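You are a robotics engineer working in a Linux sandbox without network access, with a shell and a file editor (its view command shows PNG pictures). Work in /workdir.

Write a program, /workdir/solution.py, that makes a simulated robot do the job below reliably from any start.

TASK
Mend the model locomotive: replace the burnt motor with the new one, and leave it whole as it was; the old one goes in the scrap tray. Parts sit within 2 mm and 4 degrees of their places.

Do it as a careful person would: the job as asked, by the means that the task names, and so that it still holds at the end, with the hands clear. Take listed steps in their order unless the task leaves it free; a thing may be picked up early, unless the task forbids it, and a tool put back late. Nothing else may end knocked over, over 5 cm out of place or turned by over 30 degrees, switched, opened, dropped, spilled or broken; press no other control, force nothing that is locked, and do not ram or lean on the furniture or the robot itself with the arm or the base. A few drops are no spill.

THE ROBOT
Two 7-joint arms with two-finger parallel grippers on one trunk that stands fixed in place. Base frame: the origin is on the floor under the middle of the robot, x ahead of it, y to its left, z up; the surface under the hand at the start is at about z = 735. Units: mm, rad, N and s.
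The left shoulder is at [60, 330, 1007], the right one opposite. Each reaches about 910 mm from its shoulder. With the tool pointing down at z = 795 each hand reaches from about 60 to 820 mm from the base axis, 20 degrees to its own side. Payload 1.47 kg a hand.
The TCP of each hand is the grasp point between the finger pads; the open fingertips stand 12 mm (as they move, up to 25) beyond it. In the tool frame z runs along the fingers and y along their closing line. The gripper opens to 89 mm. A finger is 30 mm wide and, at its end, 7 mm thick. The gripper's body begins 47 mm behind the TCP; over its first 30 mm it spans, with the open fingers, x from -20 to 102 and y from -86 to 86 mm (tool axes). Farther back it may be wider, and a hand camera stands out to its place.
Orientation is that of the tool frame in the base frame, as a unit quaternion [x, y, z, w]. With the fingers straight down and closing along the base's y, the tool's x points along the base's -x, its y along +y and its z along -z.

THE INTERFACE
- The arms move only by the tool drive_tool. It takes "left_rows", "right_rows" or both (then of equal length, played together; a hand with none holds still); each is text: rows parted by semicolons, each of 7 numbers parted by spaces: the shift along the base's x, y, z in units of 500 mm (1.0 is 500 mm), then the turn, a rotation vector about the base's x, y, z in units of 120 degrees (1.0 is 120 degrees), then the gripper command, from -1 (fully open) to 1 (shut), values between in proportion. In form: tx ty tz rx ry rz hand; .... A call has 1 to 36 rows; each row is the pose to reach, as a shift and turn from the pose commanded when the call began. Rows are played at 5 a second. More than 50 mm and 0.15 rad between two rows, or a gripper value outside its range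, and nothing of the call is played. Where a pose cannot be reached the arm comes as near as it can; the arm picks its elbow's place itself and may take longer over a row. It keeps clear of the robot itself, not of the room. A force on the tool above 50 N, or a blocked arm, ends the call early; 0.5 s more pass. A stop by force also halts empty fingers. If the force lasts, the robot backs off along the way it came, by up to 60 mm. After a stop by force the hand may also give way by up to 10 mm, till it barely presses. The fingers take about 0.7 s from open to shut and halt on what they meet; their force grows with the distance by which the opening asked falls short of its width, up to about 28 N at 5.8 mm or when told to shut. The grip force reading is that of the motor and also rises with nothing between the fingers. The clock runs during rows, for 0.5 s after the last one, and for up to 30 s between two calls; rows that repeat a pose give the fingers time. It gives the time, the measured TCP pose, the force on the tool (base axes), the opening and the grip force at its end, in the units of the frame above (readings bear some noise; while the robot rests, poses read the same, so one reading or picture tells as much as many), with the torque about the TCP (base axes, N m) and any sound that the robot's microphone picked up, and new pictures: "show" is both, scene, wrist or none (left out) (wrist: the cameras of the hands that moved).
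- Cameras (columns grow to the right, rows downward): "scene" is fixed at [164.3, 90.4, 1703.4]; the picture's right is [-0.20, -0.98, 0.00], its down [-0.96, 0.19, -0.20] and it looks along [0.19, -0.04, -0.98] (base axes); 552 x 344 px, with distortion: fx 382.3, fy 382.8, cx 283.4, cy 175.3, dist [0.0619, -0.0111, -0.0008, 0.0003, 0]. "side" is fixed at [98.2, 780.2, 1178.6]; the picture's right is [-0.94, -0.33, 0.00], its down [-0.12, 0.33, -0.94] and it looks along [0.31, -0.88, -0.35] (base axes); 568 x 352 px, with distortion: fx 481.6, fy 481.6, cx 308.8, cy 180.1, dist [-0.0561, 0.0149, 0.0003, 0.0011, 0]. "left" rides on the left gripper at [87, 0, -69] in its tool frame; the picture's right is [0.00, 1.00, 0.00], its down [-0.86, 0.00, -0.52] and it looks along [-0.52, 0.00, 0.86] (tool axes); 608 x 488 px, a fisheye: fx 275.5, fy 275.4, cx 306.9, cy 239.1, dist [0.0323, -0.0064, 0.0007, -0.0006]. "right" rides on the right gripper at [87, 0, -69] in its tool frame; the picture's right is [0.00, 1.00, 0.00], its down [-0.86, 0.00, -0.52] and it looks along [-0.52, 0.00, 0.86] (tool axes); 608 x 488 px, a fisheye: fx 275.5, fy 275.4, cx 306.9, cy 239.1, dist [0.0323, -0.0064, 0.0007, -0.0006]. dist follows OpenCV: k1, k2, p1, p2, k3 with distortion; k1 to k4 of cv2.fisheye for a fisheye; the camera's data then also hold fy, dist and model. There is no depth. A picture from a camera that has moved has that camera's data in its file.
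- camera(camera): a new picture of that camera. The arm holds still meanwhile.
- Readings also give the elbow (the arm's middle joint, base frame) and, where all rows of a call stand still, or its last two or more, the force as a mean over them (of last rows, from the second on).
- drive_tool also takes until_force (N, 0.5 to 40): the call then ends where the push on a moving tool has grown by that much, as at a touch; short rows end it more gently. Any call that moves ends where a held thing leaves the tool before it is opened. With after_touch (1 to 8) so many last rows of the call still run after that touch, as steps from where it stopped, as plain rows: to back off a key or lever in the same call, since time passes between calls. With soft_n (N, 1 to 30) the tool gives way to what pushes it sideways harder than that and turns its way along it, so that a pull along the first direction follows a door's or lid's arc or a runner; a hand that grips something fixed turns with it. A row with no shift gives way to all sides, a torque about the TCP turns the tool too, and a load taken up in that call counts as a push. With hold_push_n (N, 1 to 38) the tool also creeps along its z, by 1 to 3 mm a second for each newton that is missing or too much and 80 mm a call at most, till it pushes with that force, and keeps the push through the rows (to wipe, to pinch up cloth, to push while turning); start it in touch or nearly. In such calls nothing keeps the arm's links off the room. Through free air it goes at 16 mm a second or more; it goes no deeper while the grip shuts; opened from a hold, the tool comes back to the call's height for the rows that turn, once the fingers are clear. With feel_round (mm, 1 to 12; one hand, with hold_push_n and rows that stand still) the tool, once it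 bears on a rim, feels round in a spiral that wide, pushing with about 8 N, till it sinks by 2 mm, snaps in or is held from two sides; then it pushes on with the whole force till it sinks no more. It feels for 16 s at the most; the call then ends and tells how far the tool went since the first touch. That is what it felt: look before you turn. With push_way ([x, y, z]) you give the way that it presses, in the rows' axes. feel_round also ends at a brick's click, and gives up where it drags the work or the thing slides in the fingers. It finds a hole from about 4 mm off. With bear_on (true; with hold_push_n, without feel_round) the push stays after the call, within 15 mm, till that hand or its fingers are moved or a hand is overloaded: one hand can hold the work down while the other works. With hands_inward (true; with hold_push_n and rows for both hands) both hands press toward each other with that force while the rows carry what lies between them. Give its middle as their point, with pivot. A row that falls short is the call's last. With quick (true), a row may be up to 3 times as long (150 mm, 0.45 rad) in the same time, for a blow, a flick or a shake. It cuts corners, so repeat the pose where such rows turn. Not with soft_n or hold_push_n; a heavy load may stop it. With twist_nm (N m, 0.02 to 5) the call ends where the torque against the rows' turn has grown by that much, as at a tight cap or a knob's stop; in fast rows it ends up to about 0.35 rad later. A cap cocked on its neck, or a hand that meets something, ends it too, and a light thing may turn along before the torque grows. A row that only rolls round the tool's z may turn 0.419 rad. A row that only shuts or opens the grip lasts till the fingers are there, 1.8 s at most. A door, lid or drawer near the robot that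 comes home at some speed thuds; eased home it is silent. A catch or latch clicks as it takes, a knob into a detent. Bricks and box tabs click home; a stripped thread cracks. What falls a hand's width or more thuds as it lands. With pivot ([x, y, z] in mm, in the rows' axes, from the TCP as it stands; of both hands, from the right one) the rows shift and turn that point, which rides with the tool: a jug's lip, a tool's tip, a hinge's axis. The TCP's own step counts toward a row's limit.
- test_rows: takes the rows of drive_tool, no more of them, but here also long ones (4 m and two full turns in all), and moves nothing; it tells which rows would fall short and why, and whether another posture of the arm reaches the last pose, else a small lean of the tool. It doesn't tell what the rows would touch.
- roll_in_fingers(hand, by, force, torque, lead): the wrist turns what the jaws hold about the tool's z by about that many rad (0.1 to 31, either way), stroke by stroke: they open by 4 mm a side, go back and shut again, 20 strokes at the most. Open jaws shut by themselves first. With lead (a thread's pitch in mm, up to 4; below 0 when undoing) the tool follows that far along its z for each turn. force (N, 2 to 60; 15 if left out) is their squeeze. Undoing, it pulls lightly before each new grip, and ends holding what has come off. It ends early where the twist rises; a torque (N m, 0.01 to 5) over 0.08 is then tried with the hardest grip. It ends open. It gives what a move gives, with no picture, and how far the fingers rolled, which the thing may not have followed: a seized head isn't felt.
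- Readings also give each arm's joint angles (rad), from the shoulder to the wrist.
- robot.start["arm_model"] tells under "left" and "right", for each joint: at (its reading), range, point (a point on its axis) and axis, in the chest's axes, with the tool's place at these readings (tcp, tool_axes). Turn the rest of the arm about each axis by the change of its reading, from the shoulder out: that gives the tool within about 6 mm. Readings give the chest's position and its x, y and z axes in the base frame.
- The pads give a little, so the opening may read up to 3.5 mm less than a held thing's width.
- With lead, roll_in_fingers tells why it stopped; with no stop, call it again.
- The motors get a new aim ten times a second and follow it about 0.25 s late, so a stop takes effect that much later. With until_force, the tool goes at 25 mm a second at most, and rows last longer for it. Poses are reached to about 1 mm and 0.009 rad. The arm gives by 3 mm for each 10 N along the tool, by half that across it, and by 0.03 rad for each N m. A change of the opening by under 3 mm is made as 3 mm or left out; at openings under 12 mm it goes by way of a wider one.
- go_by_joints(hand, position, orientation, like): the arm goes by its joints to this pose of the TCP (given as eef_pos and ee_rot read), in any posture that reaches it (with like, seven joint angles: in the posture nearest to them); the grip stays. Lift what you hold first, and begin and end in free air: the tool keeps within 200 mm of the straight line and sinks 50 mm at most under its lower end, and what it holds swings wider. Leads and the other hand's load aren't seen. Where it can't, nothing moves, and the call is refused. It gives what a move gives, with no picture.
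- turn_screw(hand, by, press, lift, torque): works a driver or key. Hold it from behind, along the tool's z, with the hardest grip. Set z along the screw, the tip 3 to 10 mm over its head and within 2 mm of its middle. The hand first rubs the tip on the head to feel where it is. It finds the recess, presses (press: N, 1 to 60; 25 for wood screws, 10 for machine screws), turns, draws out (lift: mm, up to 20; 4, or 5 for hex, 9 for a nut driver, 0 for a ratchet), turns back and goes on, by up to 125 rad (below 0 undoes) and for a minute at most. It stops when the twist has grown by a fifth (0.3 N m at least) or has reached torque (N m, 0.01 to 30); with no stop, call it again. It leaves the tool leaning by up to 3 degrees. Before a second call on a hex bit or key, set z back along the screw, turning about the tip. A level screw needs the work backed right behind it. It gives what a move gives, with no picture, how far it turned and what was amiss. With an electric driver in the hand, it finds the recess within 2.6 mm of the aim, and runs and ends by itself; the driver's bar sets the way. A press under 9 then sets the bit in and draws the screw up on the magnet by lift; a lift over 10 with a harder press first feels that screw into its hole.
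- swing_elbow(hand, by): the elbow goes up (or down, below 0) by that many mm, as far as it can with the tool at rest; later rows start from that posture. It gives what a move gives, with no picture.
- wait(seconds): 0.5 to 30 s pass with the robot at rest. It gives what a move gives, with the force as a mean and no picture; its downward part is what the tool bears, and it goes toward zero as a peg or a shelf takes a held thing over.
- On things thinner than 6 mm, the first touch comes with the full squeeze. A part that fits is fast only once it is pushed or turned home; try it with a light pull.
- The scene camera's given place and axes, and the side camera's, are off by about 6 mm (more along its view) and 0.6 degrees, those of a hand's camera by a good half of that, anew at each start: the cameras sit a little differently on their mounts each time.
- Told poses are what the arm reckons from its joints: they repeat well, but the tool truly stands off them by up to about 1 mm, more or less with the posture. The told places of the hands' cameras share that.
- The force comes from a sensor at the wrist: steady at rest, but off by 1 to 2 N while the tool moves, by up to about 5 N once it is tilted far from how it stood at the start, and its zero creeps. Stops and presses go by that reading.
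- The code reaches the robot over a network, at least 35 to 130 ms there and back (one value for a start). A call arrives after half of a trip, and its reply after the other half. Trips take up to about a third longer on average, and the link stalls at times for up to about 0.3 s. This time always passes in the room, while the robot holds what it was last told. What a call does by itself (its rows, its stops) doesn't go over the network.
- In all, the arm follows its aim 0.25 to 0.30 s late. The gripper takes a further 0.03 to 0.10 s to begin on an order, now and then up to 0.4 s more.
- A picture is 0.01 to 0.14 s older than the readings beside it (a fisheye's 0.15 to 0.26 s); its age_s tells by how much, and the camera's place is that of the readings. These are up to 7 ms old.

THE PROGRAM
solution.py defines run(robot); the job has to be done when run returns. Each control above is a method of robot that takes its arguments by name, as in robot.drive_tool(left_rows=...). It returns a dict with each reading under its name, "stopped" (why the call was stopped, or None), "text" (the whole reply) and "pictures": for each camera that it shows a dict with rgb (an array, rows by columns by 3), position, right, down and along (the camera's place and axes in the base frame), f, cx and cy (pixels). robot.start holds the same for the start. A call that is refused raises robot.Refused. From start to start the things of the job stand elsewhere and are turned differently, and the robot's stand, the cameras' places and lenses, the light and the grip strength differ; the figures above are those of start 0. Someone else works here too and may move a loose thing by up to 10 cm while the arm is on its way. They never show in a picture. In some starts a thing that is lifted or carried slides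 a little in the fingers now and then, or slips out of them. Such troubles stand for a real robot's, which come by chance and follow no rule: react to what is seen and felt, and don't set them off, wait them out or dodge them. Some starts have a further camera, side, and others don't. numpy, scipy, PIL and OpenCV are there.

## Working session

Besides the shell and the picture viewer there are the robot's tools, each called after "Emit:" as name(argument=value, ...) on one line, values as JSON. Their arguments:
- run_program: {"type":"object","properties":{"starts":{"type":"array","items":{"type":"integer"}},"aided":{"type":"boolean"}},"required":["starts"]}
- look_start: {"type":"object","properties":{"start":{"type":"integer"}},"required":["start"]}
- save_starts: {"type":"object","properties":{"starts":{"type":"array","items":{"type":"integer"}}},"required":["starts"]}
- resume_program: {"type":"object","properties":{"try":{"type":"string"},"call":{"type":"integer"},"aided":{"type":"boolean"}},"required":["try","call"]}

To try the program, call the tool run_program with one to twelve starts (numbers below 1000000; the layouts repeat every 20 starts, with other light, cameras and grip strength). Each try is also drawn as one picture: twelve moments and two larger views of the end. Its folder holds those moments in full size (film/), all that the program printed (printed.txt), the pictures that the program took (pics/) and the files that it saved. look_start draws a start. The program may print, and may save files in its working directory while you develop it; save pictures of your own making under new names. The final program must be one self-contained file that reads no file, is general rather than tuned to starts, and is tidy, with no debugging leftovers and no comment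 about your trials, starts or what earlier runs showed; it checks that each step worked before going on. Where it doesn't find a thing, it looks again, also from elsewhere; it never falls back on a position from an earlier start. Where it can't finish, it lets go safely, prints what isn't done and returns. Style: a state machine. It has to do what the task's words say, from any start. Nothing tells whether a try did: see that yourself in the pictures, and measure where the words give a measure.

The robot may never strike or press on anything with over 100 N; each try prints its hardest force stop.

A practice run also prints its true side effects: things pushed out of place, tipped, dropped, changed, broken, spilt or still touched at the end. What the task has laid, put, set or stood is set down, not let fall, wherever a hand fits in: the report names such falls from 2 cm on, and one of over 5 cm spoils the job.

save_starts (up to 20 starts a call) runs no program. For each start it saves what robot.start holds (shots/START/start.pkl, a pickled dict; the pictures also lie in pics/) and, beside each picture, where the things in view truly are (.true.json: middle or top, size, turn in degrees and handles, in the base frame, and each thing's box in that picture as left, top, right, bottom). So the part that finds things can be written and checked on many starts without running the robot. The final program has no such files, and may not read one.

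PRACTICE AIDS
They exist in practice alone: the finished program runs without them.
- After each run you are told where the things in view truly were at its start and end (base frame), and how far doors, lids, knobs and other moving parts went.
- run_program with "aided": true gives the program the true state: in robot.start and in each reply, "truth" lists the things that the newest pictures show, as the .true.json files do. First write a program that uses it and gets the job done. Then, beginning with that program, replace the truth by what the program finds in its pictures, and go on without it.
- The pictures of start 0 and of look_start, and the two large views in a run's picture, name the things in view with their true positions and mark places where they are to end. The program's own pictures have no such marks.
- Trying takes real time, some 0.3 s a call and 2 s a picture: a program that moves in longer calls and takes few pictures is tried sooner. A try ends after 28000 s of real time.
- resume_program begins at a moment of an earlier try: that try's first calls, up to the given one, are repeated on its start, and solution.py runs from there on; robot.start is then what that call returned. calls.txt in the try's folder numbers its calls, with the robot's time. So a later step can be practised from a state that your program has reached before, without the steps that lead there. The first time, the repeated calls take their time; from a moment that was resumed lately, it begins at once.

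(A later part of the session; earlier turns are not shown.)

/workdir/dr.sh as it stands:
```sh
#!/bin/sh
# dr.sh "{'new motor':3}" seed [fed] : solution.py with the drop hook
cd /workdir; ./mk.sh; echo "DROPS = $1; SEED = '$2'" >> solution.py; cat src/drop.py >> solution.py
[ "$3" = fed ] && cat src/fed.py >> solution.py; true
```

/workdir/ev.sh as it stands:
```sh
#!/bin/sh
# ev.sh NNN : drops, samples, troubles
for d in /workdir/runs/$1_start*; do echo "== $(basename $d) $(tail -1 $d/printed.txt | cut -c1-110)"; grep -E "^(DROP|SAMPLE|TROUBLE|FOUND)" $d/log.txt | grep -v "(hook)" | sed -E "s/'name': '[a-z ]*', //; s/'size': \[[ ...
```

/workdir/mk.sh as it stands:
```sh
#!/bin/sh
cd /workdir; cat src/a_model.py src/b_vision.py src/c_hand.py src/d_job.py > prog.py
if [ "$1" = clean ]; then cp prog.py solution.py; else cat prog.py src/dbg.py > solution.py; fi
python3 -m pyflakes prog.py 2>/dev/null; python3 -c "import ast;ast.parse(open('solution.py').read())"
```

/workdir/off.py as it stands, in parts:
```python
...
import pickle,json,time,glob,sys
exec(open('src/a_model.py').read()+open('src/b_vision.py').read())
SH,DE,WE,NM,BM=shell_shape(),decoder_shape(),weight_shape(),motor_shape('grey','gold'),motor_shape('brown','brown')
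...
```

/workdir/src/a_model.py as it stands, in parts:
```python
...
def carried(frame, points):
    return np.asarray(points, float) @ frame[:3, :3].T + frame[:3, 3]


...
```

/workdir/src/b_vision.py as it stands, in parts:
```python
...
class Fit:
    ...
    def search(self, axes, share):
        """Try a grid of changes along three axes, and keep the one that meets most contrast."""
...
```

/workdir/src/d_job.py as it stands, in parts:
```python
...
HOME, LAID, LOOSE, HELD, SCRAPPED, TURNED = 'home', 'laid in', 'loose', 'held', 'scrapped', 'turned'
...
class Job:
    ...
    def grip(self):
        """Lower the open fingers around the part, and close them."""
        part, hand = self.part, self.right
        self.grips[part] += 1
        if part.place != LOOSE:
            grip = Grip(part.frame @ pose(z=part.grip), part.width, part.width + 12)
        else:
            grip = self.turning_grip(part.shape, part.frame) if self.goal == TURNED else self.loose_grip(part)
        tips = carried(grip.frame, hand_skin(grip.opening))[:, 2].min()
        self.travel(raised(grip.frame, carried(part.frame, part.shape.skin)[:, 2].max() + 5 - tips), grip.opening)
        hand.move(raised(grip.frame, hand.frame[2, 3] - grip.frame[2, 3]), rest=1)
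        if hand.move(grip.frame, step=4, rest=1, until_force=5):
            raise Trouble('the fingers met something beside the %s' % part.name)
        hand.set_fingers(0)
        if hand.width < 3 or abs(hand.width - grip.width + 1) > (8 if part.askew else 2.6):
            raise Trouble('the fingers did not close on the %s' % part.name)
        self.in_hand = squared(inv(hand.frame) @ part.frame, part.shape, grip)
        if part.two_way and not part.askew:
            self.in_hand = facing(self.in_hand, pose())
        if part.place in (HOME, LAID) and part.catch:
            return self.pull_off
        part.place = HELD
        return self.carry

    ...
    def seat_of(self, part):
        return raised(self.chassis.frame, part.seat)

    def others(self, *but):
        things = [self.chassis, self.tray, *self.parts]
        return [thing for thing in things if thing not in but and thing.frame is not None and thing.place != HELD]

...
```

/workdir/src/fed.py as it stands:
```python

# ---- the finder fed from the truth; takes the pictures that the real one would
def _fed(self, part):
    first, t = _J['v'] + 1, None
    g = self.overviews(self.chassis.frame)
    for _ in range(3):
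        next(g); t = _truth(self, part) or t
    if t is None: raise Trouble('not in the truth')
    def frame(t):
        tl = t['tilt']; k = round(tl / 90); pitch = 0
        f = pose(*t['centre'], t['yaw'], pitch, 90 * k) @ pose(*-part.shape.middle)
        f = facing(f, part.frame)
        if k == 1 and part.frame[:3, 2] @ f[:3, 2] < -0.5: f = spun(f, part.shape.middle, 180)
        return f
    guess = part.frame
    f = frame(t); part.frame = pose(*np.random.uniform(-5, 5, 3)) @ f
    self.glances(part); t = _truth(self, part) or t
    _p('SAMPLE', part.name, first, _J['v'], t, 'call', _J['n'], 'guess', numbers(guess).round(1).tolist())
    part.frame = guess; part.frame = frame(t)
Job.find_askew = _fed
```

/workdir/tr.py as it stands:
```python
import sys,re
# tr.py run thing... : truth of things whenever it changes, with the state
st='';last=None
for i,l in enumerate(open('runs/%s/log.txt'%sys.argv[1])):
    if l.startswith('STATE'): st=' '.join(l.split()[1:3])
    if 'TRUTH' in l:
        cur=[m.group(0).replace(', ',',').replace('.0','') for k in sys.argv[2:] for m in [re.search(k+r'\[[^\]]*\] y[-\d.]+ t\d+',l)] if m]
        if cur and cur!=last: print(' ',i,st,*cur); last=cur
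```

```bash
cd /workdir && ./ev.sh 031; python3 tr.py 031_start60 chassis burnt; grep -n "STATE" runs/031_start60/log.txt | sed -n 24,50p | cut -c1-70
```

```text
== 031_start60 Not done: the new motor is not in place; the weight is not in place; the decoder is not in place; the shell is
DROP burnt motor scrapped at (array([0.4, 0.1, 9.5]), yaw, -90, tilt, 3) call 161
SAMPLE burnt motor 20 26 {centre: [450, 16, 778], yaw: -90, tilt: 3, foot_top_z: [766, 789]} call 180 
DROP burnt motor scrapped at (array([38.9, 36.6,  6.5]), yaw, -86, tilt, 16) call 188
SAMPLE burnt motor 28 34 {centre: [414, 55, 775], yaw: -86, tilt: 16, foot_top_z: [761, 790]} call 207 
TROUBLE carry the scrap tray is not to be found
TROUBLE carry the scrap tray is not to be found
TROUBLE carry the scrap tray is not to be found
TROUBLE carry the scrap tray is not to be found
== 031_start61 The locomotive is mended.
DROP burnt motor scrapped at (array([ 17.8,  89.8, -12. ]), yaw, -84, tilt, 90) call 154
SAMPLE burnt motor 20 26 {centre: [309, -19, 756], yaw: -84, tilt: 90, foot_top_z: [748, 764]} call 173 
DROP new motor home at (array([-132.9,   52.3,  -16. ]), yaw, 158, tilt, 90) call 183
SAMPLE new motor 29 35 {centre: [349, -169, 752], yaw: 158, tilt: 90, foot_top_z: [744, 760]} call 202 
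SAMPLE new motor 36 42 {centre: [310, -173, 752], yaw: -179, tilt: 90, foot_top_z: [744, 760]} call 232 
SAMPLE new motor 43 49 {centre: [310, -174, 754], yaw: -179, tilt: 180, foot_top_z: [744, 764]} call 264 
SAMPLE new motor 50 56 {centre: [360, -217, 752], yaw: -179, tilt: 90, foot_top_z: [744, 760]} call 296 
SAMPLE new motor 57 63 {centre: [362, -220, 754], yaw: 179, tilt: 0, foot_top_z: [744, 764]} call 328 
DROP new motor home at (array([-94.7, 120.7, -14. ]), yaw, 31, tilt, 180) call 338
SAMPLE new motor 66 72 {centre: [280, -132, 754], yaw: 31, tilt: 180, foot_top_z: [744, 764]} call 357 
SAMPLE new motor 73 79 {centre: [309, -172, 754], yaw: 1, tilt: 180, foot_top_z: [744, 764]} call 389 
SAMPLE new motor 80 86 {centre: [309, -173, 752], yaw: 0, tilt: 90, foot_top_z: [744, 760]} call 421 
SAMPLE new motor 87 93 {centre: [310, -174, 754], yaw: -1, tilt: 0, foot_top_z: [744, 764]} call 453 
DROP new motor home at (array([-138.3,   89.4,  -14. ]), yaw, 5, tilt, 0) call 463
SAMPLE new motor 96 102 {centre: [312, -175, 754], yaw: 5, tilt: 0, foot_top_z: [744, 764]} call 482 
  5 find_locomotive None chassis[450,15,770] y-90 t0
  97 set_down shell chassis[450,16,770] y-90 t0
  106 set_down shell chassis[450,16,770] y-90 t0 burnt[450,16,775] y-90 t0
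  114 locate decoder chassis[450,16,770] y-90 t0
  145 set_down decoder chassis[451,15,770] y-90 t0 burnt[451,15,775] y-90 t0
  162 locate weight chassis[451,15,770] y-90 t0
  177 set_down weight chassis[450,15,770] y-91 t0
  186 set_down weight chassis[450,15,770] y-91 t0 burnt[450,15,775] y-91 t0
  237 survey burnt chassis[449,15,770] y-90 t0 burnt[450,16,778] y-90 t3
  285 survey burnt chassis[416,54,768] y-85 t16 burnt[414,55,775] y-86 t16
  326 carry burnt chassis[335,234,787] y-90 t11 burnt[334,235,794] y-91 t11
  334 carry burnt chassis[325,204,785] y-89 t11 burnt[323,205,795] y-91 t10
  342 carry burnt chassis[331,209,774] y-94 t0 burnt[336,226,793] y-91 t10
  348 carry burnt chassis[331,209,774] y-94 t0 burnt[430,-34,973] y-91 t10
  352 carry burnt chassis[331,209,774] y-94 t0 burnt[382,86,974] y-91 t10
  358 carry burnt chassis[331,210,774] y-94 t0 burnt[334,227,794] y-91 t10
  365 carry burnt chassis[331,210,774] y-94 t0 burnt[358,-133,974] y-91 t10
  373 carry burnt chassis[331,210,774] y-94 t0 burnt[334,226,794] y-91 t9
  383 survey burnt chassis[331,210,774] y-94 t0 burnt[430,-34,974] y-92 t9
  391 survey burnt chassis[331,210,774] y-94 t0 burnt[381,86,973] y-91 t9
  399 carry burnt chassis[331,210,774] y-94 t0 burnt[335,225,794] y-91 t9
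  405 carry burnt chassis[331,210,774] y-94 t0 burnt[429,-34,975] y-91 t9
  409 carry burnt chassis[331,210,774] y-94 t0 burnt[382,86,973] y-91 t9
  415 carry burnt chassis[331,210,774] y-94 t0 burnt[333,227,793] y-91 t9
  422 carry burnt chassis[331,210,774] y-94 t0 burnt[359,-133,973] y-91 t8
  430 carry burnt chassis[331,210,774] y-94 t0 burnt[335,225,794] y-91 t8
  440 survey burnt chassis[331,210,774] y-94 t0 burnt[430,-34,974] y-91 t9
  448 survey burnt chassis[331,210,774] y-94 t0 burnt[381,86,975] y-91 t8
  456 carry burnt chassis[331,210,774] y-94 t0 burnt[334,225,795] y-91 t8
  462 carry burnt chassis[331,210,774] y-94 t0 burnt[430,-34,974] y-91 t8
  466 carry burnt chassis[331,210,774] y-94 t0 burnt[381,86,974] y-91 t8
  472 carry burnt chassis[331,210,774] y-94 t0 burnt[334,227,793] y-91 t8
  479 carry burnt chassis[331,210,774] y-94 t0 burnt[359,-134,974] y-91 t8
  487 carry burnt chassis[331,210,774] y-94 t0 burnt[333,225,794] y-91 t8
  497 survey burnt chassis[331,210,774] y-94 t0 burnt[430,-34,974] y-91 t8
  505 survey burnt chassis[331,210,774] y-94 t0 burnt[381,86,974] y-91 t7
  513 carry burnt chassis[331,210,774] y-94 t0 burnt[334,224,794] y-91 t8
  519 carry burnt chassis[331,210,774] y-94 t0 burnt[430,-35,973] y-91 t7
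  523 carry burnt chassis[331,210,774] y-94 t0 burnt[381,86,974] y-91 t7
  529 carry burnt chassis[331,210,774] y-94 t0 burnt[334,227,794] y-91 t7
  536 carry burnt chassis[331,210,774] y-94 t0 burnt[359,-134,974] y-91 t7
  544 carry burnt chassis[331,210,774] y-94 t0 burnt[334,225,794] y-91 t7
  554 survey burnt chassis[331,210,774] y-94 t0 burnt[430,-34,974] y-91 t7
  562 survey burnt chassis[331,210,774] y-94 t0 burnt[381,87,974] y-91 t7
203:STATE pull_off burnt motor t=219.4 J 0.8 0.4 -0.1 2.0 0.0 0.7 2.3 
226:STATE carry burnt motor t=251.3 J 0.8 0.4 -0.1 2.0 0.0 0.7 2.3 | -
231:STATE recover burnt motor t=255.9 J 0.8 0.3 -0.1 2.0 0.0 0.9 2.3 |
234:STATE survey burnt motor t=257.9 J 0.8 0.2 -0.1 1.9 0.0 1.0 2.3 | 
244:STATE choose burnt motor t=262.1 J 0.8 -0.0 -0.1 2.0 -0.0 1.2 2.3 
245:STATE search burnt motor t=262.1 J 0.8 -0.0 -0.1 2.0 -0.0 1.2 2.3 
268:STATE grip burnt motor t=286.3 J 0.8 0.5 0.0 1.7 -0.0 0.9 2.4 | -0
273:STATE carry burnt motor t=292.6 J 0.7 0.4 -0.0 2.0 0.0 0.7 2.3 | -
279:STATE recover burnt motor t=299.4 J 0.9 0.4 0.0 1.8 -0.0 0.9 2.5 |
282:STATE survey burnt motor t=301.4 J 0.9 0.3 0.0 1.8 -0.0 1.0 2.5 | 
292:STATE choose burnt motor t=306.2 J 0.7 -0.0 -0.1 2.0 -0.0 1.2 2.3 
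293:STATE search burnt motor t=306.2 J 0.7 -0.0 -0.1 2.0 -0.0 1.2 2.3 
316:STATE grip burnt motor t=330.7 J 1.0 0.6 0.0 1.6 -0.0 1.0 2.5 | -0
321:STATE carry burnt motor t=338.2 J 0.9 0.4 -0.0 2.0 0.0 0.7 2.3 | -
378:STATE recover burnt motor t=399.2 J 1.1 0.7 0.0 1.5 -0.0 0.9 2.7 |
380:STATE survey burnt motor t=400.2 J 1.1 0.7 0.0 1.5 -0.0 0.9 2.7 | 
394:STATE choose burnt motor t=415.3 J 0.9 0.2 -0.0 1.7 0.0 1.2 2.5 | 
395:STATE carry burnt motor t=415.3 J 0.9 0.2 -0.0 1.7 0.0 1.2 2.5 | -
435:STATE recover burnt motor t=465.6 J 1.1 0.7 -0.0 1.5 0.0 0.9 2.7 |
437:STATE survey burnt motor t=466.7 J 1.1 0.7 -0.0 1.5 0.0 0.9 2.7 | 
451:STATE choose burnt motor t=481.7 J 1.0 0.2 -0.0 1.7 0.0 1.2 2.5 | 
452:STATE carry burnt motor t=481.7 J 1.0 0.2 -0.0 1.7 0.0 1.2 2.5 | -
492:STATE recover burnt motor t=531.9 J 1.1 0.7 -0.0 1.5 0.0 0.9 2.7 |
494:STATE survey burnt motor t=533.1 J 1.1 0.7 -0.0 1.5 0.0 0.9 2.7 | 
508:STATE choose burnt motor t=548.6 J 1.0 0.2 -0.1 1.7 0.0 1.2 2.5 | 
509:STATE carry burnt motor t=548.6 J 1.0 0.2 -0.1 1.7 0.0 1.2 2.5 | -
549:STATE recover burnt motor t=599.4 J 1.1 0.7 -0.0 1.5 0.0 0.9 2.7 |
```

View /workdir/runs/031_start60/film.png

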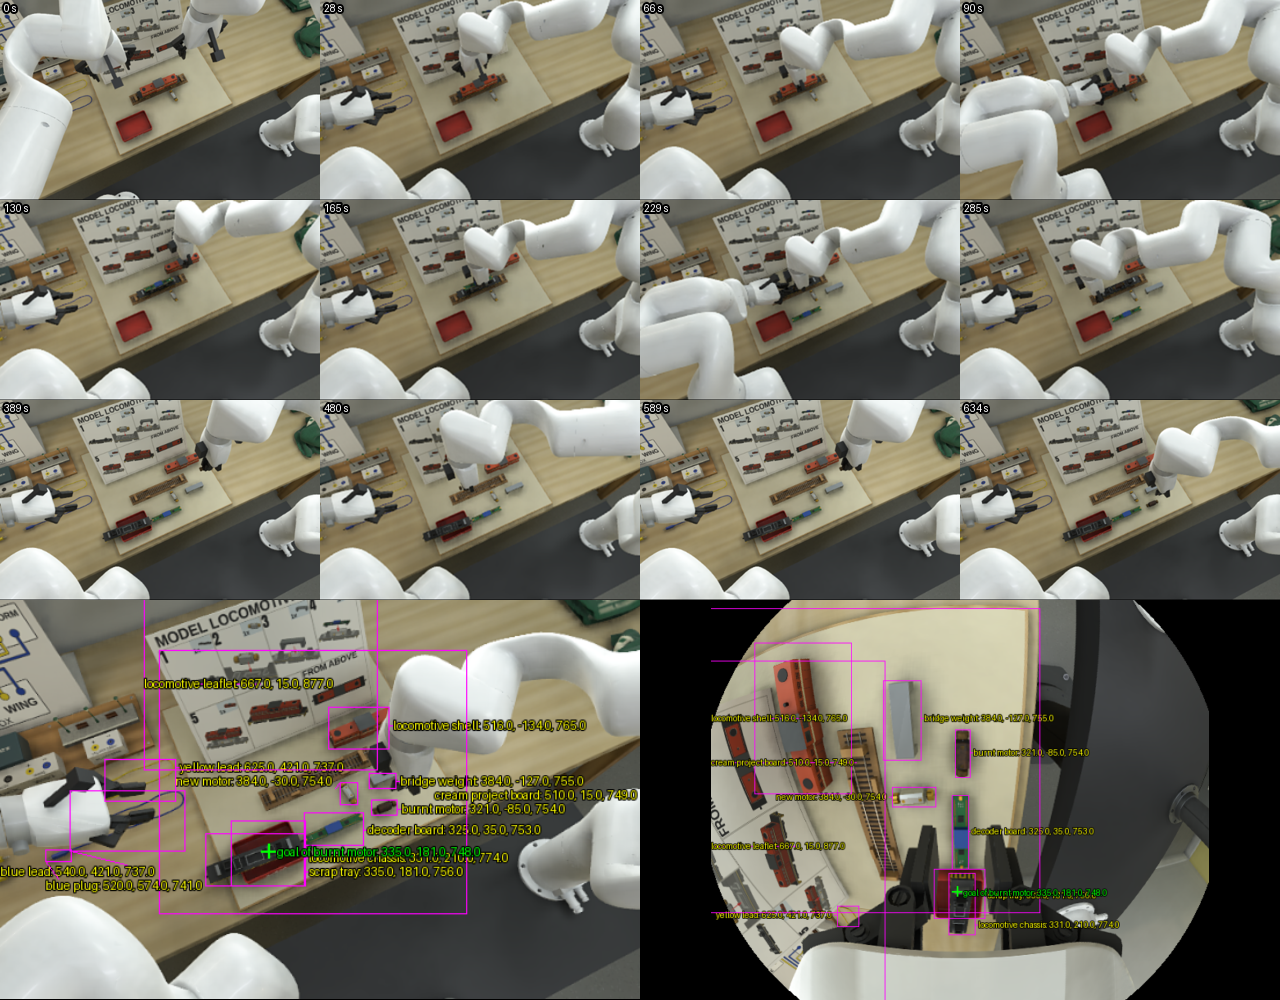

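```bash
cd /workdir
cat > ed.py <<'E'
import re
A,B,C,D,G='src/a_model.py','src/b_vision.py','src/c_hand.py','src/d_job.py','src/dbg.py'
def sub(f,a,b):
    s=open(f).read(); assert s.count(a)==1,(f,a,s.count(a)); open(f,'w').write(s.replace(a,b))
def method(f,name,new):
    s=open(f).read(); m=re.search(r'    def %s\(self.*?(?=\n    (def |@|# -{5})|\n\n\n(def|class|@)|\Z)'%name,s,re.S); assert m,name
    open(f,'w').write(s[:m.start()]+(new.strip('\n')+'\n' if new else '')+s[m.end()+(0 if new else 1):])
def function(f,name,new):
    s=open(f).read(); m=re.search(r'^def %s\(.*?(?=\n\n\n|\Z)'%name,s,re.S|re.M); assert m,name
    open(f,'w').write(s[:m.start()]+new.strip('\n')+s[m.end():])
E
python3 - <<'E'
from ed import *
sub(D,'''        if part.place in (HOME, LAID) and part.catch:
            return self.pull_off
''','''        if part.catch and self.in_socket(part):
            return self.pull_off
''')
sub(D,'''    def others(self''','''    def in_socket(self, part):
        """Whether the part lies so near its seat that the socket may hold it."""
        off = carried(inv(self.seat_of(part)) @ part.frame, part.shape.middle) - part.shape.middle
        return (abs(off) < (14, 8, part.entry + 7)).all()

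    def others(self''')
E
./dr.sh "{'new motor':3,'burnt motor':3,'weight':1}" b fed
```

```text
(no output)
```

Emit:
run_program(starts=[60,62,63,64], aided=true)

```text
start 60: the program ran to its end; ended at 757 s after 437 calls; force stops 0; side effects: none; picture: runs/032_start60/film.png
truly, at the start (base frame, mm): new motor middle [389.0, -29.0, 754.0], turned -175.0 degrees; locomotive shell middle [450.0, 15.0, 790.0], turned -90.0 degrees; scrap tray top [335.0, 180.0, 748.0], turned -90.0 degrees; scrap tray middle [335.0, 180.0, 756.0], turned -90.0 degrees; locomotive chassis middle [450.0, 15.0, 770.0], turned -90.0 degrees; locomotive leaflet middle [667.0, 15.0, 877.0], turned -90.0 degrees; cream project board middle [510.0, 15.0, 749.0], turned -90.0 degrees; blue lead middle [540.0, 421.0, 737.0]
truly, at the end (base frame, mm): new motor middle [416.0, -216.0, 754.0], turned 0.0 degrees; bridge weight middle [375.0, -121.0, 755.0], turned -90.0 degrees; decoder board middle [324.0, 31.0, 753.0], turned -90.0 degrees; locomotive shell middle [517.0, -134.0, 765.0], turned -90.0 degrees; burnt motor middle [302.0, 206.0, 756.0], turned -82.0 degrees; scrap tray top [331.0, 180.0, 748.0], turned -90.0 degrees; blue lead middle [540.0, 421.0, 737.0]; locomotive chassis middle [451.0, 14.0, 770.0], turned -90.0 degrees; scrap tray middle [331.0, 180.0, 756.0], turned -90.0 degrees; yellow lead middle [625.0, 421.0, 737.0]; cream project board middle [510.0, 15.0, 749.0], turned -90.0 degrees; blue plug middle [520.0, 574.0, 741.0], turned 180.0 degrees; blue plug middle [560.0, 574.0, 741.0], turned -180.0 degrees; locomotive leaflet middle [667.0, 15.0, 877.0], turned -90.0 degrees; yellow plug middle [605.0, 574.0, 741.0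], turned -180.0 degrees; yellow plug middle [645.0, 574.0, 741.0], turned 180.0 degrees
carry: the right hand was stopped: the held thing left the tool (hook)
carry: the right hand was stopped: the held thing left the tool (hook)
carry: the right hand was stopped: the held thing left the tool (hook)
carry: the right hand was stopped: the held thing left the tool (hook)
carry: the right hand was stopped: the held thing left the tool (hook)
carry: the right hand was stopped: the held thing left the tool (hook)
carry: something is in the way
carry: something is in the way
carry: something is in the way
carry: something is in the way
carry: something is in the way
carry: something is in the way
Not done: the new motor is not in place; the weight is not in place; the decoder is not in place; the shell is not in place

start 62: the program ran to its end; ended at 437 s after 264 calls; force stops 0; side effects: none; picture: runs/032_start62/film.png
truly, at the start (base frame, mm): new motor middle [469.0, -49.0, 754.0], turned 96.0 degrees; locomotive shell middle [400.0, 15.0, 790.0], turned -90.0 degrees; scrap tray top [307.0, 53.0, 748.0], turned 93.0 degrees; locomotive chassis middle [400.0, 15.0, 770.0], turned -90.0 degrees; locomotive leaflet middle [617.0, 15.0, 877.0], turned -90.0 degrees; scrap tray middle [307.0, 53.0, 756.0], turned 93.0 degrees; cream project board middle [460.0, 15.0, 749.0], turned -90.0 degrees; blue lead middle [490.0, 421.0, 737.0]; yellow lead middle [575.0, 421.0, 737.0]
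truly, at the end (base frame, mm): new motor middle [469.0, -49.0, 754.0], turned 96.0 degrees; bridge weight middle [460.0, -144.0, 755.0], turned -89.0 degrees; decoder board middle [250.0, -104.0, 753.0], turned -89.0 degrees; locomotive shell middle [326.0, -119.0, 765.0], turned -90.0 degrees; burnt motor middle [359.0, 24.0, 752.0], turned -88.0 degrees; scrap tray top [303.0, 53.0, 748.0], turned 92.0 degrees; blue lead middle [490.0, 421.0, 737.0]; yellow lead middle [575.0, 421.0, 737.0]; blue plug middle [470.0, 575.0, 741.0], turned -180.0 degrees; locomotive chassis middle [399.0, 15.0, 770.0], turned -90.0 degrees; blue plug middle [510.0, 575.0, 741.0], turned -180.0 degrees; yellow plug middle [555.0, 575.0, 741.0], turned -180.0 degrees; locomotive leaflet middle [617.0, 15.0, 877.0], turned -90.0 degrees; scrap tray middle [303.0, 53.0, 756.0], turned 92.0 degrees; cream project board middle [460.0, 15.0, 749.0], turned -90.0 degrees; yellow plug middle [595.0, 575.0, 741.0], turned -180.0 degrees
carry: the right hand was stopped: the held thing left the tool (hook)
grip: the fingers met something beside the burnt motor
grip: the fingers met something beside the burnt motor
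grip: the fingers met something beside the burnt motor
grip: the fingers met something beside the burnt motor
Not done: the new motor is not in place; the weight is not in place; the decoder is not in place; the shell is not in place; the burnt motor is not in the scrap tray

start 63: the program ran to its end; ended at 1548 s after 911 calls; force stops 0; side effects: none; picture: runs/032_start63/film.png
truly, at the start (base frame, mm): new motor middle [240.0, -97.0, 754.0], turned 122.0 degrees; locomotive shell middle [400.0, -35.0, 790.0], turned -90.0 degrees; scrap tray top [285.0, 130.0, 748.0], turned -90.0 degrees; scrap tray middle [285.0, 130.0, 756.0], turned -90.0 degrees; locomotive chassis middle [400.0, -35.0, 770.0], turned -90.0 degrees; locomotive leaflet middle [617.0, -35.0, 877.0], turned -90.0 degrees; blue lead middle [490.0, 371.0, 737.0]; cream project board middle [460.0, -35.0, 749.0], turned -90.0 degrees; yellow lead middle [575.0, 371.0, 737.0]
truly, at the end (base frame, mm): new motor middle [399.0, -35.0, 775.0], turned -90.0 degrees; bridge weight middle [399.0, -35.0, 780.0], turned -90.0 degrees; decoder board middle [301.0, -35.0, 753.0], turned -86.0 degrees; locomotive shell middle [471.0, -103.0, 765.0], turned -91.0 degrees; burnt motor middle [284.0, 130.0, 756.0], turned 90.0 degrees; scrap tray top [284.0, 130.0, 748.0], turned -90.0 degrees; scrap tray middle [284.0, 130.0, 756.0], turned -90.0 degrees; locomotive chassis middle [399.0, -35.0, 770.0], turned -90.0 degrees; blue lead middle [490.0, 371.0, 737.0]; cream project board middle [460.0, -35.0, 749.0], turned -90.0 degrees; yellow lead middle [575.0, 371.0, 737.0]; blue plug middle [470.0, 525.0, 741.0], turned -180.0 degrees; blue plug middle [510.0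, 525.0, 741.0], turned -180.0 degrees; yellow plug middle [555.0, 525.0, 741.0], turned -180.0 degrees; locomotive leaflet middle [617.0, -35.0, 877.0], turned -90.0 degrees; yellow plug middle [595.0, 525.0, 741.0], turned -180.0 degrees
carry: the right hand was stopped: stopped in row 6 (right hand): the held thing left the tool; the commanded pose is now the measured one
pull_off: the decoder did not come off
carry: the right hand was stopped: the held thing left the tool (hook)
carry: the right hand was stopped: the held thing left the tool (hook)
carry: the right hand was stopped: the held thing left the tool (hook)
carry: the right hand was stopped: the held thing left the tool (hook)
carry: the right hand was stopped: stopped in row 4 (right hand): the held thing left the tool; the commanded pose is now the measured one
carry: the right hand was stopped: the held thing left the tool (hook)
carry: the right hand was stopped: stopped in row 6 (right hand): the held thing left the tool; the commanded pose is now the measured one
carry: the right hand was stopped: stopped in row 10 (right hand): the held thing left the tool; the commanded pose is now the measured one
carry: the right hand was stopped: the held thing left the tool (hook)
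carry: the right hand was stopped: the held thing left the tool (hook)
locate: the decoder is not to be found
The decoder has fallen over, and is too long to be turned in the fingers.
Not done: the decoder is not in place; the shell is not in place

start 64: the program ran to its end; ended at 668 s after 389 calls; force stops 0; side effects: none; picture: runs/032_start64/film.png
truly, at the start (base frame, mm): new motor middle [334.0, -136.0, 754.0], turned 168.0 degrees; locomotive shell middle [400.0, 15.0, 790.0], turned -90.0 degrees; scrap tray top [285.0, 180.0, 748.0], turned -90.0 degrees; locomotive chassis middle [400.0, 15.0, 770.0], turned -90.0 degrees; scrap tray middle [285.0, 180.0, 756.0], turned -90.0 degrees; locomotive leaflet middle [617.0, 15.0, 877.0], turned -90.0 degrees; cream project board middle [460.0, 15.0, 749.0], turned -90.0 degrees; blue lead middle [490.0, 421.0, 737.0]; yellow lead middle [575.0, 421.0, 737.0]
truly, at the end (base frame, mm): new motor middle [354.0, -39.0, 752.0], turned 127.0 degrees; bridge weight middle [276.0, 22.0, 755.0], turned -91.0 degrees; decoder board middle [470.0, -63.0, 753.0], turned -90.0 degrees; locomotive shell middle [312.0, 18.0, 765.0], turned -90.0 degrees; burnt motor middle [287.0, 179.0, 758.0], turned -89.0 degrees; scrap tray top [285.0, 180.0, 748.0], turned -90.0 degrees; blue lead middle [490.0, 421.0, 737.0]; scrap tray middle [285.0, 180.0, 756.0], turned -90.0 degrees; yellow lead middle [575.0, 421.0, 737.0]; blue plug middle [470.0, 574.0, 741.0], turned 180.0 degrees; locomotive chassis middle [399.0, 14.0, 770.0], turned -90.0 degrees; blue plug middle [510.0, 574.0, 741.0], turned -180.0 degrees; yellow plug middle [555.0, 574.0, 741.0], turned -180.0 degrees; locomotive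 leaflet middle [617.0, 15.0, 877.0], turned -90.0 degrees; cream project board middle [460.0, 15.0, 749.0], turned -90.0 degrees; yellow plug middle [595.0, 574.0, 741.0], turned 180.0 degrees
carry: the right hand was stopped: the held thing left the tool (hook)
carry: the right hand was stopped: the held thing left the tool (hook)
carry: the right hand was stopped: the held thing left the tool (hook)
carry: the right hand was stopped: the held thing left the tool (hook)
grip: the fingers met something beside the new motor
grip: the fingers met something beside the new motor
grip: the fingers met something beside the new motor
grip: the fingers met something beside the new motor
Not done: the new motor is not in place; the weight is not in place; the decoder is not in place; the shell is not in place
```

```bash
cd /workdir && ./ev.sh 032 135; grep -B4 "right hand): the held" runs/032_start63/log.txt | grep -E "STATE|held" | cut -c1-150
```

```text
== 032_start60 Not done: the new motor is not in place; the weight is not in place; the decoder is not in place; the shell is
DROP burnt motor scrapped at (array([125. ,  37.2, -14.6]), yaw, -96, tilt, 180) call 161
SAMPLE burnt motor 20 26 {centre: [411, 139, 754], yaw: -96, tilt: 180, foot_top_z: [744, 764]} call 180 
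DROP burnt motor scrapped at (array([134.2,  56.1, -14.6]), yaw, -87, tilt, 143) call 190
SAMPLE burnt motor 28 34 {centre: [392, 148, 754], yaw: -87, tilt: 143, foot_top_z: [742, 767]} call 209 
DROP burnt motor scrapped at (array([193. , 145.6, -12.6]), yaw, -82, tilt, 90) call 219
SAMPLE burnt motor 36 42 {centre: [302, 206, 756], yaw: -82, tilt: 90, foot_top_z: [748, 764]} call 238 
DROP new motor home at (array([-43.8,  60.6, -14.6]), yaw, -173, tilt, 0) call 247
SAMPLE new motor 45 51 {centre: [389, -30, 754], yaw: -173, tilt: 0, foot_top_z: [744, 764]} call 266 
DROP new motor home at (array([-40.5,  89.6, -16.6]), yaw, 97, tilt, 90) call 276
SAMPLE new motor 54 60 {centre: [360, -27, 752], yaw: 97, tilt: 90, foot_top_z: [744, 760]} call 295 
SAMPLE new motor 61 67 {centre: [420, -217, 752], yaw: 0, tilt: 90, foot_top_z: [744, 760]} call 325 
SAMPLE new motor 68 74 {centre: [420, -215, 754], yaw: 1, tilt: 0, foot_top_z: [744, 764]} call 357 
DROP new motor home at (array([ -8.6, -37.7,  -4.6]), yaw, -24, tilt, 127) call 367
SAMPLE new motor 77 83 {centre: [487, 6, 764], yaw: -24, tilt: 127, foot_top_z: [739, 790]} call 386 
TROUBLE carry something is in the way
TROUBLE carry something is in the way
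TROUBLE carry something is in the way
TROUBLE carry something is in the way
TROUBLE carry something is in the way
TROUBLE carry something is in the way
== 032_start62 Not done: the new motor is not in place; the weight is not in place; the decoder is not in place; the shell is
DROP burnt motor scrapped at (array([  9.2,  40. , -16.6]), yaw, -88, tilt, 90) call 157
SAMPLE burnt motor 20 26 {centre: [359, 24, 752], yaw: -88, tilt: 90, foot_top_z: [744, 760]} call 178 
TROUBLE grip the fingers met something beside the burnt motor
SAMPLE burnt motor 28 34 {centre: [359, 24, 752], yaw: -88, tilt: 90, foot_top_z: [744, 760]} call 202 
TROUBLE grip the fingers met something beside the burnt motor
SAMPLE burnt motor 36 42 {centre: [359, 24, 752], yaw: -88, tilt: 90, foot_top_z: [744, 760]} call 228 
TROUBLE grip the fingers met something beside the burnt motor
SAMPLE burnt motor 44 50 {centre: [359, 24, 752], yaw: -88, tilt: 90, foot_top_z: [744, 760]} call 252 
TROUBLE grip the fingers met something beside the burnt motor
== 032_start63 Not done: the decoder is not in place; the shell is not in place
TROUBLE carry the right hand was stopped: stopped in row 6 (right hand): the held thing left the tool; the commanded pose is now the me
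SAMPLE shell 11 17 {centre: [471, -103, 765], yaw: -91, tilt: 0, foot_top_z: [744, 787]} call 87 
TROUBLE pull_off the decoder did not come off
DROP burnt motor scrapped at (array([125.7,  52.2, -16.7]), yaw, -86, tilt, 90) call 205
SAMPLE burnt motor 28 34 {centre: [346, 90, 752], yaw: -86, tilt: 90, foot_top_z: [744, 760]} call 224 
DROP burnt motor scrapped at (array([152.5,   3.1, -16.7]), yaw, 154, tilt, 90) call 234
SAMPLE burnt motor 36 42 {centre: [395, 117, 752], yaw: 154, tilt: 90, foot_top_z: [744, 760]} call 253 
DROP burnt motor scrapped at (array([173.7,  42.1, -16.7]), yaw, 98, tilt, 90) call 263
SAMPLE burnt motor 44 50 {centre: [356, 138, 752], yaw: 98, tilt: 90, foot_top_z: [744, 760]} call 282 
SAMPLE burnt motor 52 57 {centre: [284, 130, 756], yaw: 90, tilt: 90, foot_top_z: [748, 764]} call 312 
DROP new motor home at (array([-60.9, 158.9, -14.7]), yaw, 122, tilt, 0) call 321
SAMPLE new motor 60 66 {centre: [240, -97, 754], yaw: 122, tilt: 0, foot_top_z: [744, 764]} call 340 
TROUBLE carry the right hand was stopped: stopped in row 4 (right hand): the held thing left the tool; the commanded pose is now the me
SAMPLE new motor 69 75 {centre: [244, -97, 754], yaw: 107, tilt: 0, foot_top_z: [744, 764]} call 369 
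DROP new motor home at (array([-57. , 142.9, -16.7]), yaw, 114, tilt, 90) call 379
SAMPLE new motor 80 86 {centre: [256, -93, 752], yaw: 114, tilt: 90, foot_top_z: [744, 760]} call 402 
SAMPLE new motor 87 93 {centre: [303, -148, 752], yaw: 180, tilt: 90, foot_top_z: [744, 760]} call 434 
TROUBLE carry the right hand was stopped: stopped in row 6 (right hand): the held thing left the tool; the commanded pose is now the me
SAMPLE new motor 97 103 {centre: [315, -140, 752], yaw: -163, tilt: 90, foot_top_z: [744, 760]} call 469 
SAMPLE new motor 104 110 {centre: [303, -148, 752], yaw: 180, tilt: 90, foot_top_z: [744, 760]} call 498 
TROUBLE carry the right hand was stopped: stopped in row 10 (right hand): the held thing left the tool; the commanded pose is now the m
SAMPLE new motor 114 120 {centre: [304, -137, 752], yaw: -180, tilt: 90, foot_top_z: [744, 760]} call 531 
SAMPLE new motor 121 127 {centre: [302, -141, 754], yaw: -175, tilt: 0, foot_top_z: [744, 764]} call 563 
DROP new motor home at (array([-85.2,  76. , -14.7]), yaw, 165, tilt, 0) call 573
SAMPLE new motor 132 138 {centre: [323, -121, 754], yaw: 165, tilt: 0, foot_top_z: [744, 764]} call 596 
SAMPLE new motor 139 145 {centre: [327, -169, 754], yaw: -90, tilt: 0, foot_top_z: [744, 764]} call 628 
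DROP weight home at (array([ 15.8,  62.5, -14.7]), yaw, -79, tilt, 90) call 690
SAMPLE weight 153 159 {centre: [336, -20, 754], yaw: -79, tilt: 90, foot_top_z: [744, 765]} call 713 
SAMPLE weight 160 166 {centre: [293, -145, 754], yaw: -180, tilt: 90, foot_top_z: [744, 765]} call 743 
SAMPLE weight 167 173 {centre: [293, -147, 755], yaw: -180, tilt: 180, foot_top_z: [744, 767]} call 775 
SAMPLE weight 174 180 {centre: [294, -149, 754], yaw: -180, tilt: 90, foot_top_z: [744, 765]} call 807 
SAMPLE weight 181 187 {centre: [294, -151, 755], yaw: -179, tilt: 0, foot_top_z: [744, 767]} call 839 
TROUBLE locate the decoder is not to be found
SAMPLE decoder 196 202 {centre: [301, -35, 753], yaw: -86, tilt: 180, foot_top_z: [744, 762]} call 902 
== 032_start64 Not done: the new motor is not in place; the weight is not in place; the decoder is not in place; the shell is
DROP burnt motor scrapped at (array([ 65.4,  34. , -14.7]), yaw, -86, tilt, 0) call 164
SAMPLE burnt motor 20 26 {centre: [365, 80, 754], yaw: -86, tilt: 0, foot_top_z: [744, 764]} call 183 
DROP burnt motor scrapped at (array([ 61.5,  38. , -14.7]), yaw, -81, tilt, 0) call 192
SAMPLE burnt motor 28 34 {centre: [361, 76, 754], yaw: -81, tilt: 0, foot_top_z: [744, 764]} call 211 
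DROP burnt motor scrapped at (array([ 59.5,  41. , -14.7]), yaw, -88, tilt, 0) call 220
SAMPLE burnt motor 36 42 {centre: [358, 74, 754], yaw: -88, tilt: 0, foot_top_z: [744, 764]} call 239 
SAMPLE burnt motor 44 49 {centre: [287, 179, 758], yaw: -89, tilt: 0, foot_top_z: [748, 768]} call 269 
DROP new motor home at (array([-53.4,  46.3, -16.7]), yaw, 127, tilt, 90) call 281
SAMPLE new motor 52 58 {centre: [354, -39, 752], yaw: 127, tilt: 90, foot_top_z: [744, 760]} call 302 
TROUBLE grip the fingers met something beside the new motor
SAMPLE new motor 60 66 {centre: [354, -39, 752], yaw: 127, tilt: 90, foot_top_z: [744, 760]} call 326 
TROUBLE grip the fingers met something beside the new motor
SAMPLE new motor 68 74 {centre: [354, -39, 752], yaw: 127, tilt: 90, foot_top_z: [744, 760]} call 352 
TROUBLE grip the fingers met something beside the new motor
SAMPLE new motor 76 82 {centre: [354, -39, 752], yaw: 127, tilt: 90, foot_top_z: [744, 760]} call 377 
TROUBLE grip the fingers met something beside the new motor
STATE carry shell t=127.6 J 0.6 0.2 0.1 2.3 -0.0 0.7 2.3 | -0.2 -0.1 -0.3 2.4 0.9 1.5 -2.5 mount 
    68 r n11 [ 466.6 -185.   816.3 -270.3    0.2   -0. ] e [-0.4 -0.  23.3 -0.4  0.2 -0. ] F [0.3 0.  0.4] T [-0.01, 0.04, -0.02] w 0.0 L-0.1 stopped 
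TROUBLE carry the right hand was stopped: stopped in row 6 (right hand): the held thing left the tool; the commanded pose is now the measured one
STATE carry new motor t=607.9 J 0.8 -0.1 0.1 2.9 0.1 0.4 1.9 | -0.2 -0.1 -0.3 2.4 0.9 1.5 -2.5 mount 
    350 r n4 [ 239.7  -96.9  824.4 -237.6   -0.1    0.1] e [-0.4 -0.5  0.9  0.   0.  -0.2] F [ 0.6 -0.4 -0.7] T [0.07, 0.08, -0.01] w 0.0 L-0.9 stoppe
TROUBLE carry the right hand was stopped: stopped in row 4 (right hand): the held thing left the tool; the commanded pose is now the measured one
STATE carry new motor t=764.9 J 1.4 0.1 -0.6 2.6 -0.3 0.7 -0.5 | -0.2 -0.1 -0.3 2.4 0.9 1.5 -2.5 mount 
    442 r n11 [ 303.1 -153.4  784.7  -90.1   19.7    0.2] e [ -6.8   0.1 -11.   -0.1 -42.4   0.2] F [ 0.1  0.2 -0.3] T [0.01, -0.02, 0.01] w 0.0 L-0.1
TROUBLE carry the right hand was stopped: stopped in row 6 (right hand): the held thing left the tool; the commanded pose is now the measured one
STATE carry new motor t=875.4 J 2.0 0.2 -1.2 2.6 -0.1 0.7 -0.6 | -0.2 -0.1 -0.3 2.4 0.9 1.5 -2.5 mount 
    506 r n11 [ 303.2 -162.1  783.8  -90.1   47.8    0.1] e [ -1.6   0.2  -3.7  -0.  -14.5   0.1] F [-0.4  0.4 -0.3] T [0.02, -0.07, -0.05] w 0.0 L-0.
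TROUBLE carry the right hand was stopped: stopped in row 10 (right hand): the held thing left the tool; the commanded pose is now the measured one
```

```bash
cd /workdir && python3 tr.py 032_start63 shell decoder | head -24; grep -n -B7 -m1 "right hand): the held" runs/032_start63/log.txt | cut -c1-170; grep -B14 "TROUBLE pull_off" runs/032_start63/log.txt | cut -c1-170
```

```text
  5 find_locomotive None shell[400,-35,790] y-90 t0
  145 survey shell shell[490,-183,765] y-91 t0 decoder[399,-36,793] y-90 t0
  164 search shell shell[471,-103,765] y-91 t0 decoder[399,-36,793] y-90 t0
  255 set_down decoder shell[471,-103,765] y-91 t0 decoder[320,-33,764] y-90 t0
  264 set_down decoder shell[471,-103,765] y-91 t0 decoder[319,-34,753] y-90 t0
  654 survey new shell[471,-103,765] y-91 t0 decoder[320,-34,753] y-88 t180
  1120 locate weight shell[472,-103,765] y-91 t0 decoder[320,-34,753] y-88 t180
  1141 survey weight shell[472,-103,765] y-91 t0 decoder[301,-35,753] y-86 t180
  1336 search weight shell[471,-103,765] y-91 t0 decoder[301,-35,753] y-86 t180
  1373 lay_in weight shell[472,-103,765] y-91 t0 decoder[301,-35,753] y-86 t180
  1394 press weight shell[471,-103,765] y-91 t0 decoder[301,-35,753] y-86 t180
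130-    62 l n2 [398.5  24.2 797.7  89.2  62.   -1.1] e [ 0.2  0.  -0.   0.   0.   0.2] F [-0.1 -0.2 -0.4] T [-0.02, -0.02, 0.01] w 44.9 L-0.4 
131-    63 l n5 [400.  109.7 824.   90.1  62.1  -0.1] e [-0.4 -0.1  0.1  0.   0.1 -0.1] F [ 0.1  0.4 -0.4] T [-0.08, -0.01, -0.01] w 44.9 L-0.4 
132-    64 l n7 [399.8 299.4 943.9  89.9  62.1  -0.1] e [-0.4  0.1 -0.3 -0.1  0.1 -0. ] F [ 0.3 -0.2 -0.4] T [-0.03, 0.0, -0.05] w 44.9 L-0.4 
133-STATE carry shell t=127.6 J 0.6 0.2 0.1 2.3 -0.0 0.7 2.3 | -0.2 -0.1 -0.3 2.4 0.9 1.5 -2.5 mount 
134-    65 r n2 [ 399.5  -35.3  846.  -269.8    0.1   -0.1] e [ 0.3  0.1 -0.1  0.   0.   0. ] F [ 0.2 -0.2  0. ] T [0.03, 0.02, -0.01] w 36.0 L-0.2 
135-    66 r n11 [ 466.3 -185.2  846.  -269.8    0.1   -0.1] e [-0.6  0.3 -0.1  0.1  0.1 -0.1] F [-0.4  0.1 -0.5] T [-0.03, -0.06, 0.0] w 36.0 L0.1 
136-    67 r n1 [ 466.7 -183.8  843.1 -269.8    0.1   -0.1] e [ 0.8 -0.1  0.1  0.1  0.1 -0.1] F [-0.3  0.  -0.6] T [0.0, -0.04, -0.01] w 36.0 L-0.2 
137:    68 r n11 [ 466.6 -185.   816.3 -270.3    0.2   -0. ] e [-0.4 -0.  23.3 -0.4  0.2 -0. ] F [0.3 0.  0.4] T [-0.01, 0.04, -0.02] w 0.0 L-0.1 stopped in row 6 (right 
    102 l n3 [399.6  28.  794.   90.   62.1  -0.3] e [-2.  -0.6  0.6 -0.   0.2 -0.2] F [-0.9  1.2  8.6] T [-0.15, 0.1, -0.06] w 25.6 L8.6 
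    103 r n3 [ 398.5  -35.   820.9 -270.     0.    -0.2] e [ 0.1  0.2 -0.2  0.   0.  -0.2] F [ 0.2 -0.2  0.1] T [0.03, -0.08, 0.02] w 18.9 L8.5 
    104 r n3 [ 398.6  -34.9  821.9 -270.     0.     0. ] e [ 0.1 -0.1 -0.   0.   0.   0.2] F [-0.2 -0.1  0.1] T [0.02, -0.05, -0.01] w 18.9 L8.5 
    105 r n3 [ 398.6  -34.7  823.  -270.     0.     0. ] e [0.2 0.  0.1 0.  0.  0. ] F [-0.6 -0.2  0.4] T [0.04, -0.1, -0.01] w 18.9 L8.5 
    106 r n3 [ 398.3  -35.   824.1 -270.     0.     0. ] e [-0.3  0.3  0.1  0.   0.   0. ] F [-0.1 -0.1  0.2] T [0.02, -0.04, -0.01] w 18.9 L8.4 
    107 r n3 [ 398.2  -34.8  825.  -270.     0.     0. ] e [ 0.2  0.1 -0.1  0.   0.   0. ] F [ 0.  -0.1  0. ] T [0.01, 0.0, -0.02] w 18.9 L8.4 
    108 r n3 [ 398.8  -35.   825.9 -270.     0.     0. ] e [-0.2 -0.6 -0.1  0.   0.   0. ] F [-0.1 -0.2 -0.1] T [0.03, -0.02, -0.01] w 18.9 L8.7 
    109 r n3 [ 398.6  -35.1  826.9 -270.     0.     0. ] e [-0.1  0.2  0.   0.   0.   0. ] F [-0.4 -0.5  0. ] T [0.07, -0.07, -0.01] w 18.9 L8.7 
    110 r n3 [ 398.7  -35.   827.9 -270.     0.     0. ] e [ 0.1 -0.1  0.   0.   0.   0. ] F [-0.2 -0.4 -0.2] T [0.07, -0.03, -0.01] w 18.9 L8.5 
    111 r n3 [ 398.5  -35.1  829.1 -270.     0.     0. ] e [-0.1  0.2  0.2  0.   0.   0. ] F [ 0.  -0.1 -0.4] T [0.02, 0.0, -0.01] w 18.9 L8.5 
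    112 l n3 [399.3  28.  794.1  90.2  61.9  -0.2] e [ 2.8 -0.  -2.   0.1 -0.2 -0. ] F [ 1.1 -0.3  2.3] T [-0.1, -0.01, 0.0] w 25.6 L2.3 
    113 l n2 [398.1  28.7 799.   90.2  61.9  -0.2] e [ 1.3  1.2  0.1 -0.   0.  -0. ] F [ 0.3  0.2 -0.5] T [-0.08, 0.0, -0.04] w 38.4 L-0.5 
    114 l n5 [397.1 109.4 824.   90.2  61.9  -0.2] e [-0.4  0.7 -0.1 -0.1 -0.1 -0. ] F [ 0.5  0.1 -0.7] T [-0.09, 0.02, -0.08] w 38.4 L-0.7 
    115 l n7 [397.  300.2 942.9  90.3  61.8  -0.1] e [ 0.9 -0.3  0.1 -0.  -0.2 -0.1] F [ 0.1 -0.1 -0.7] T [-0.09, -0.01, 0.0] w 44.5 L-0.7 
TROUBLE pull_off the decoder did not come off
```

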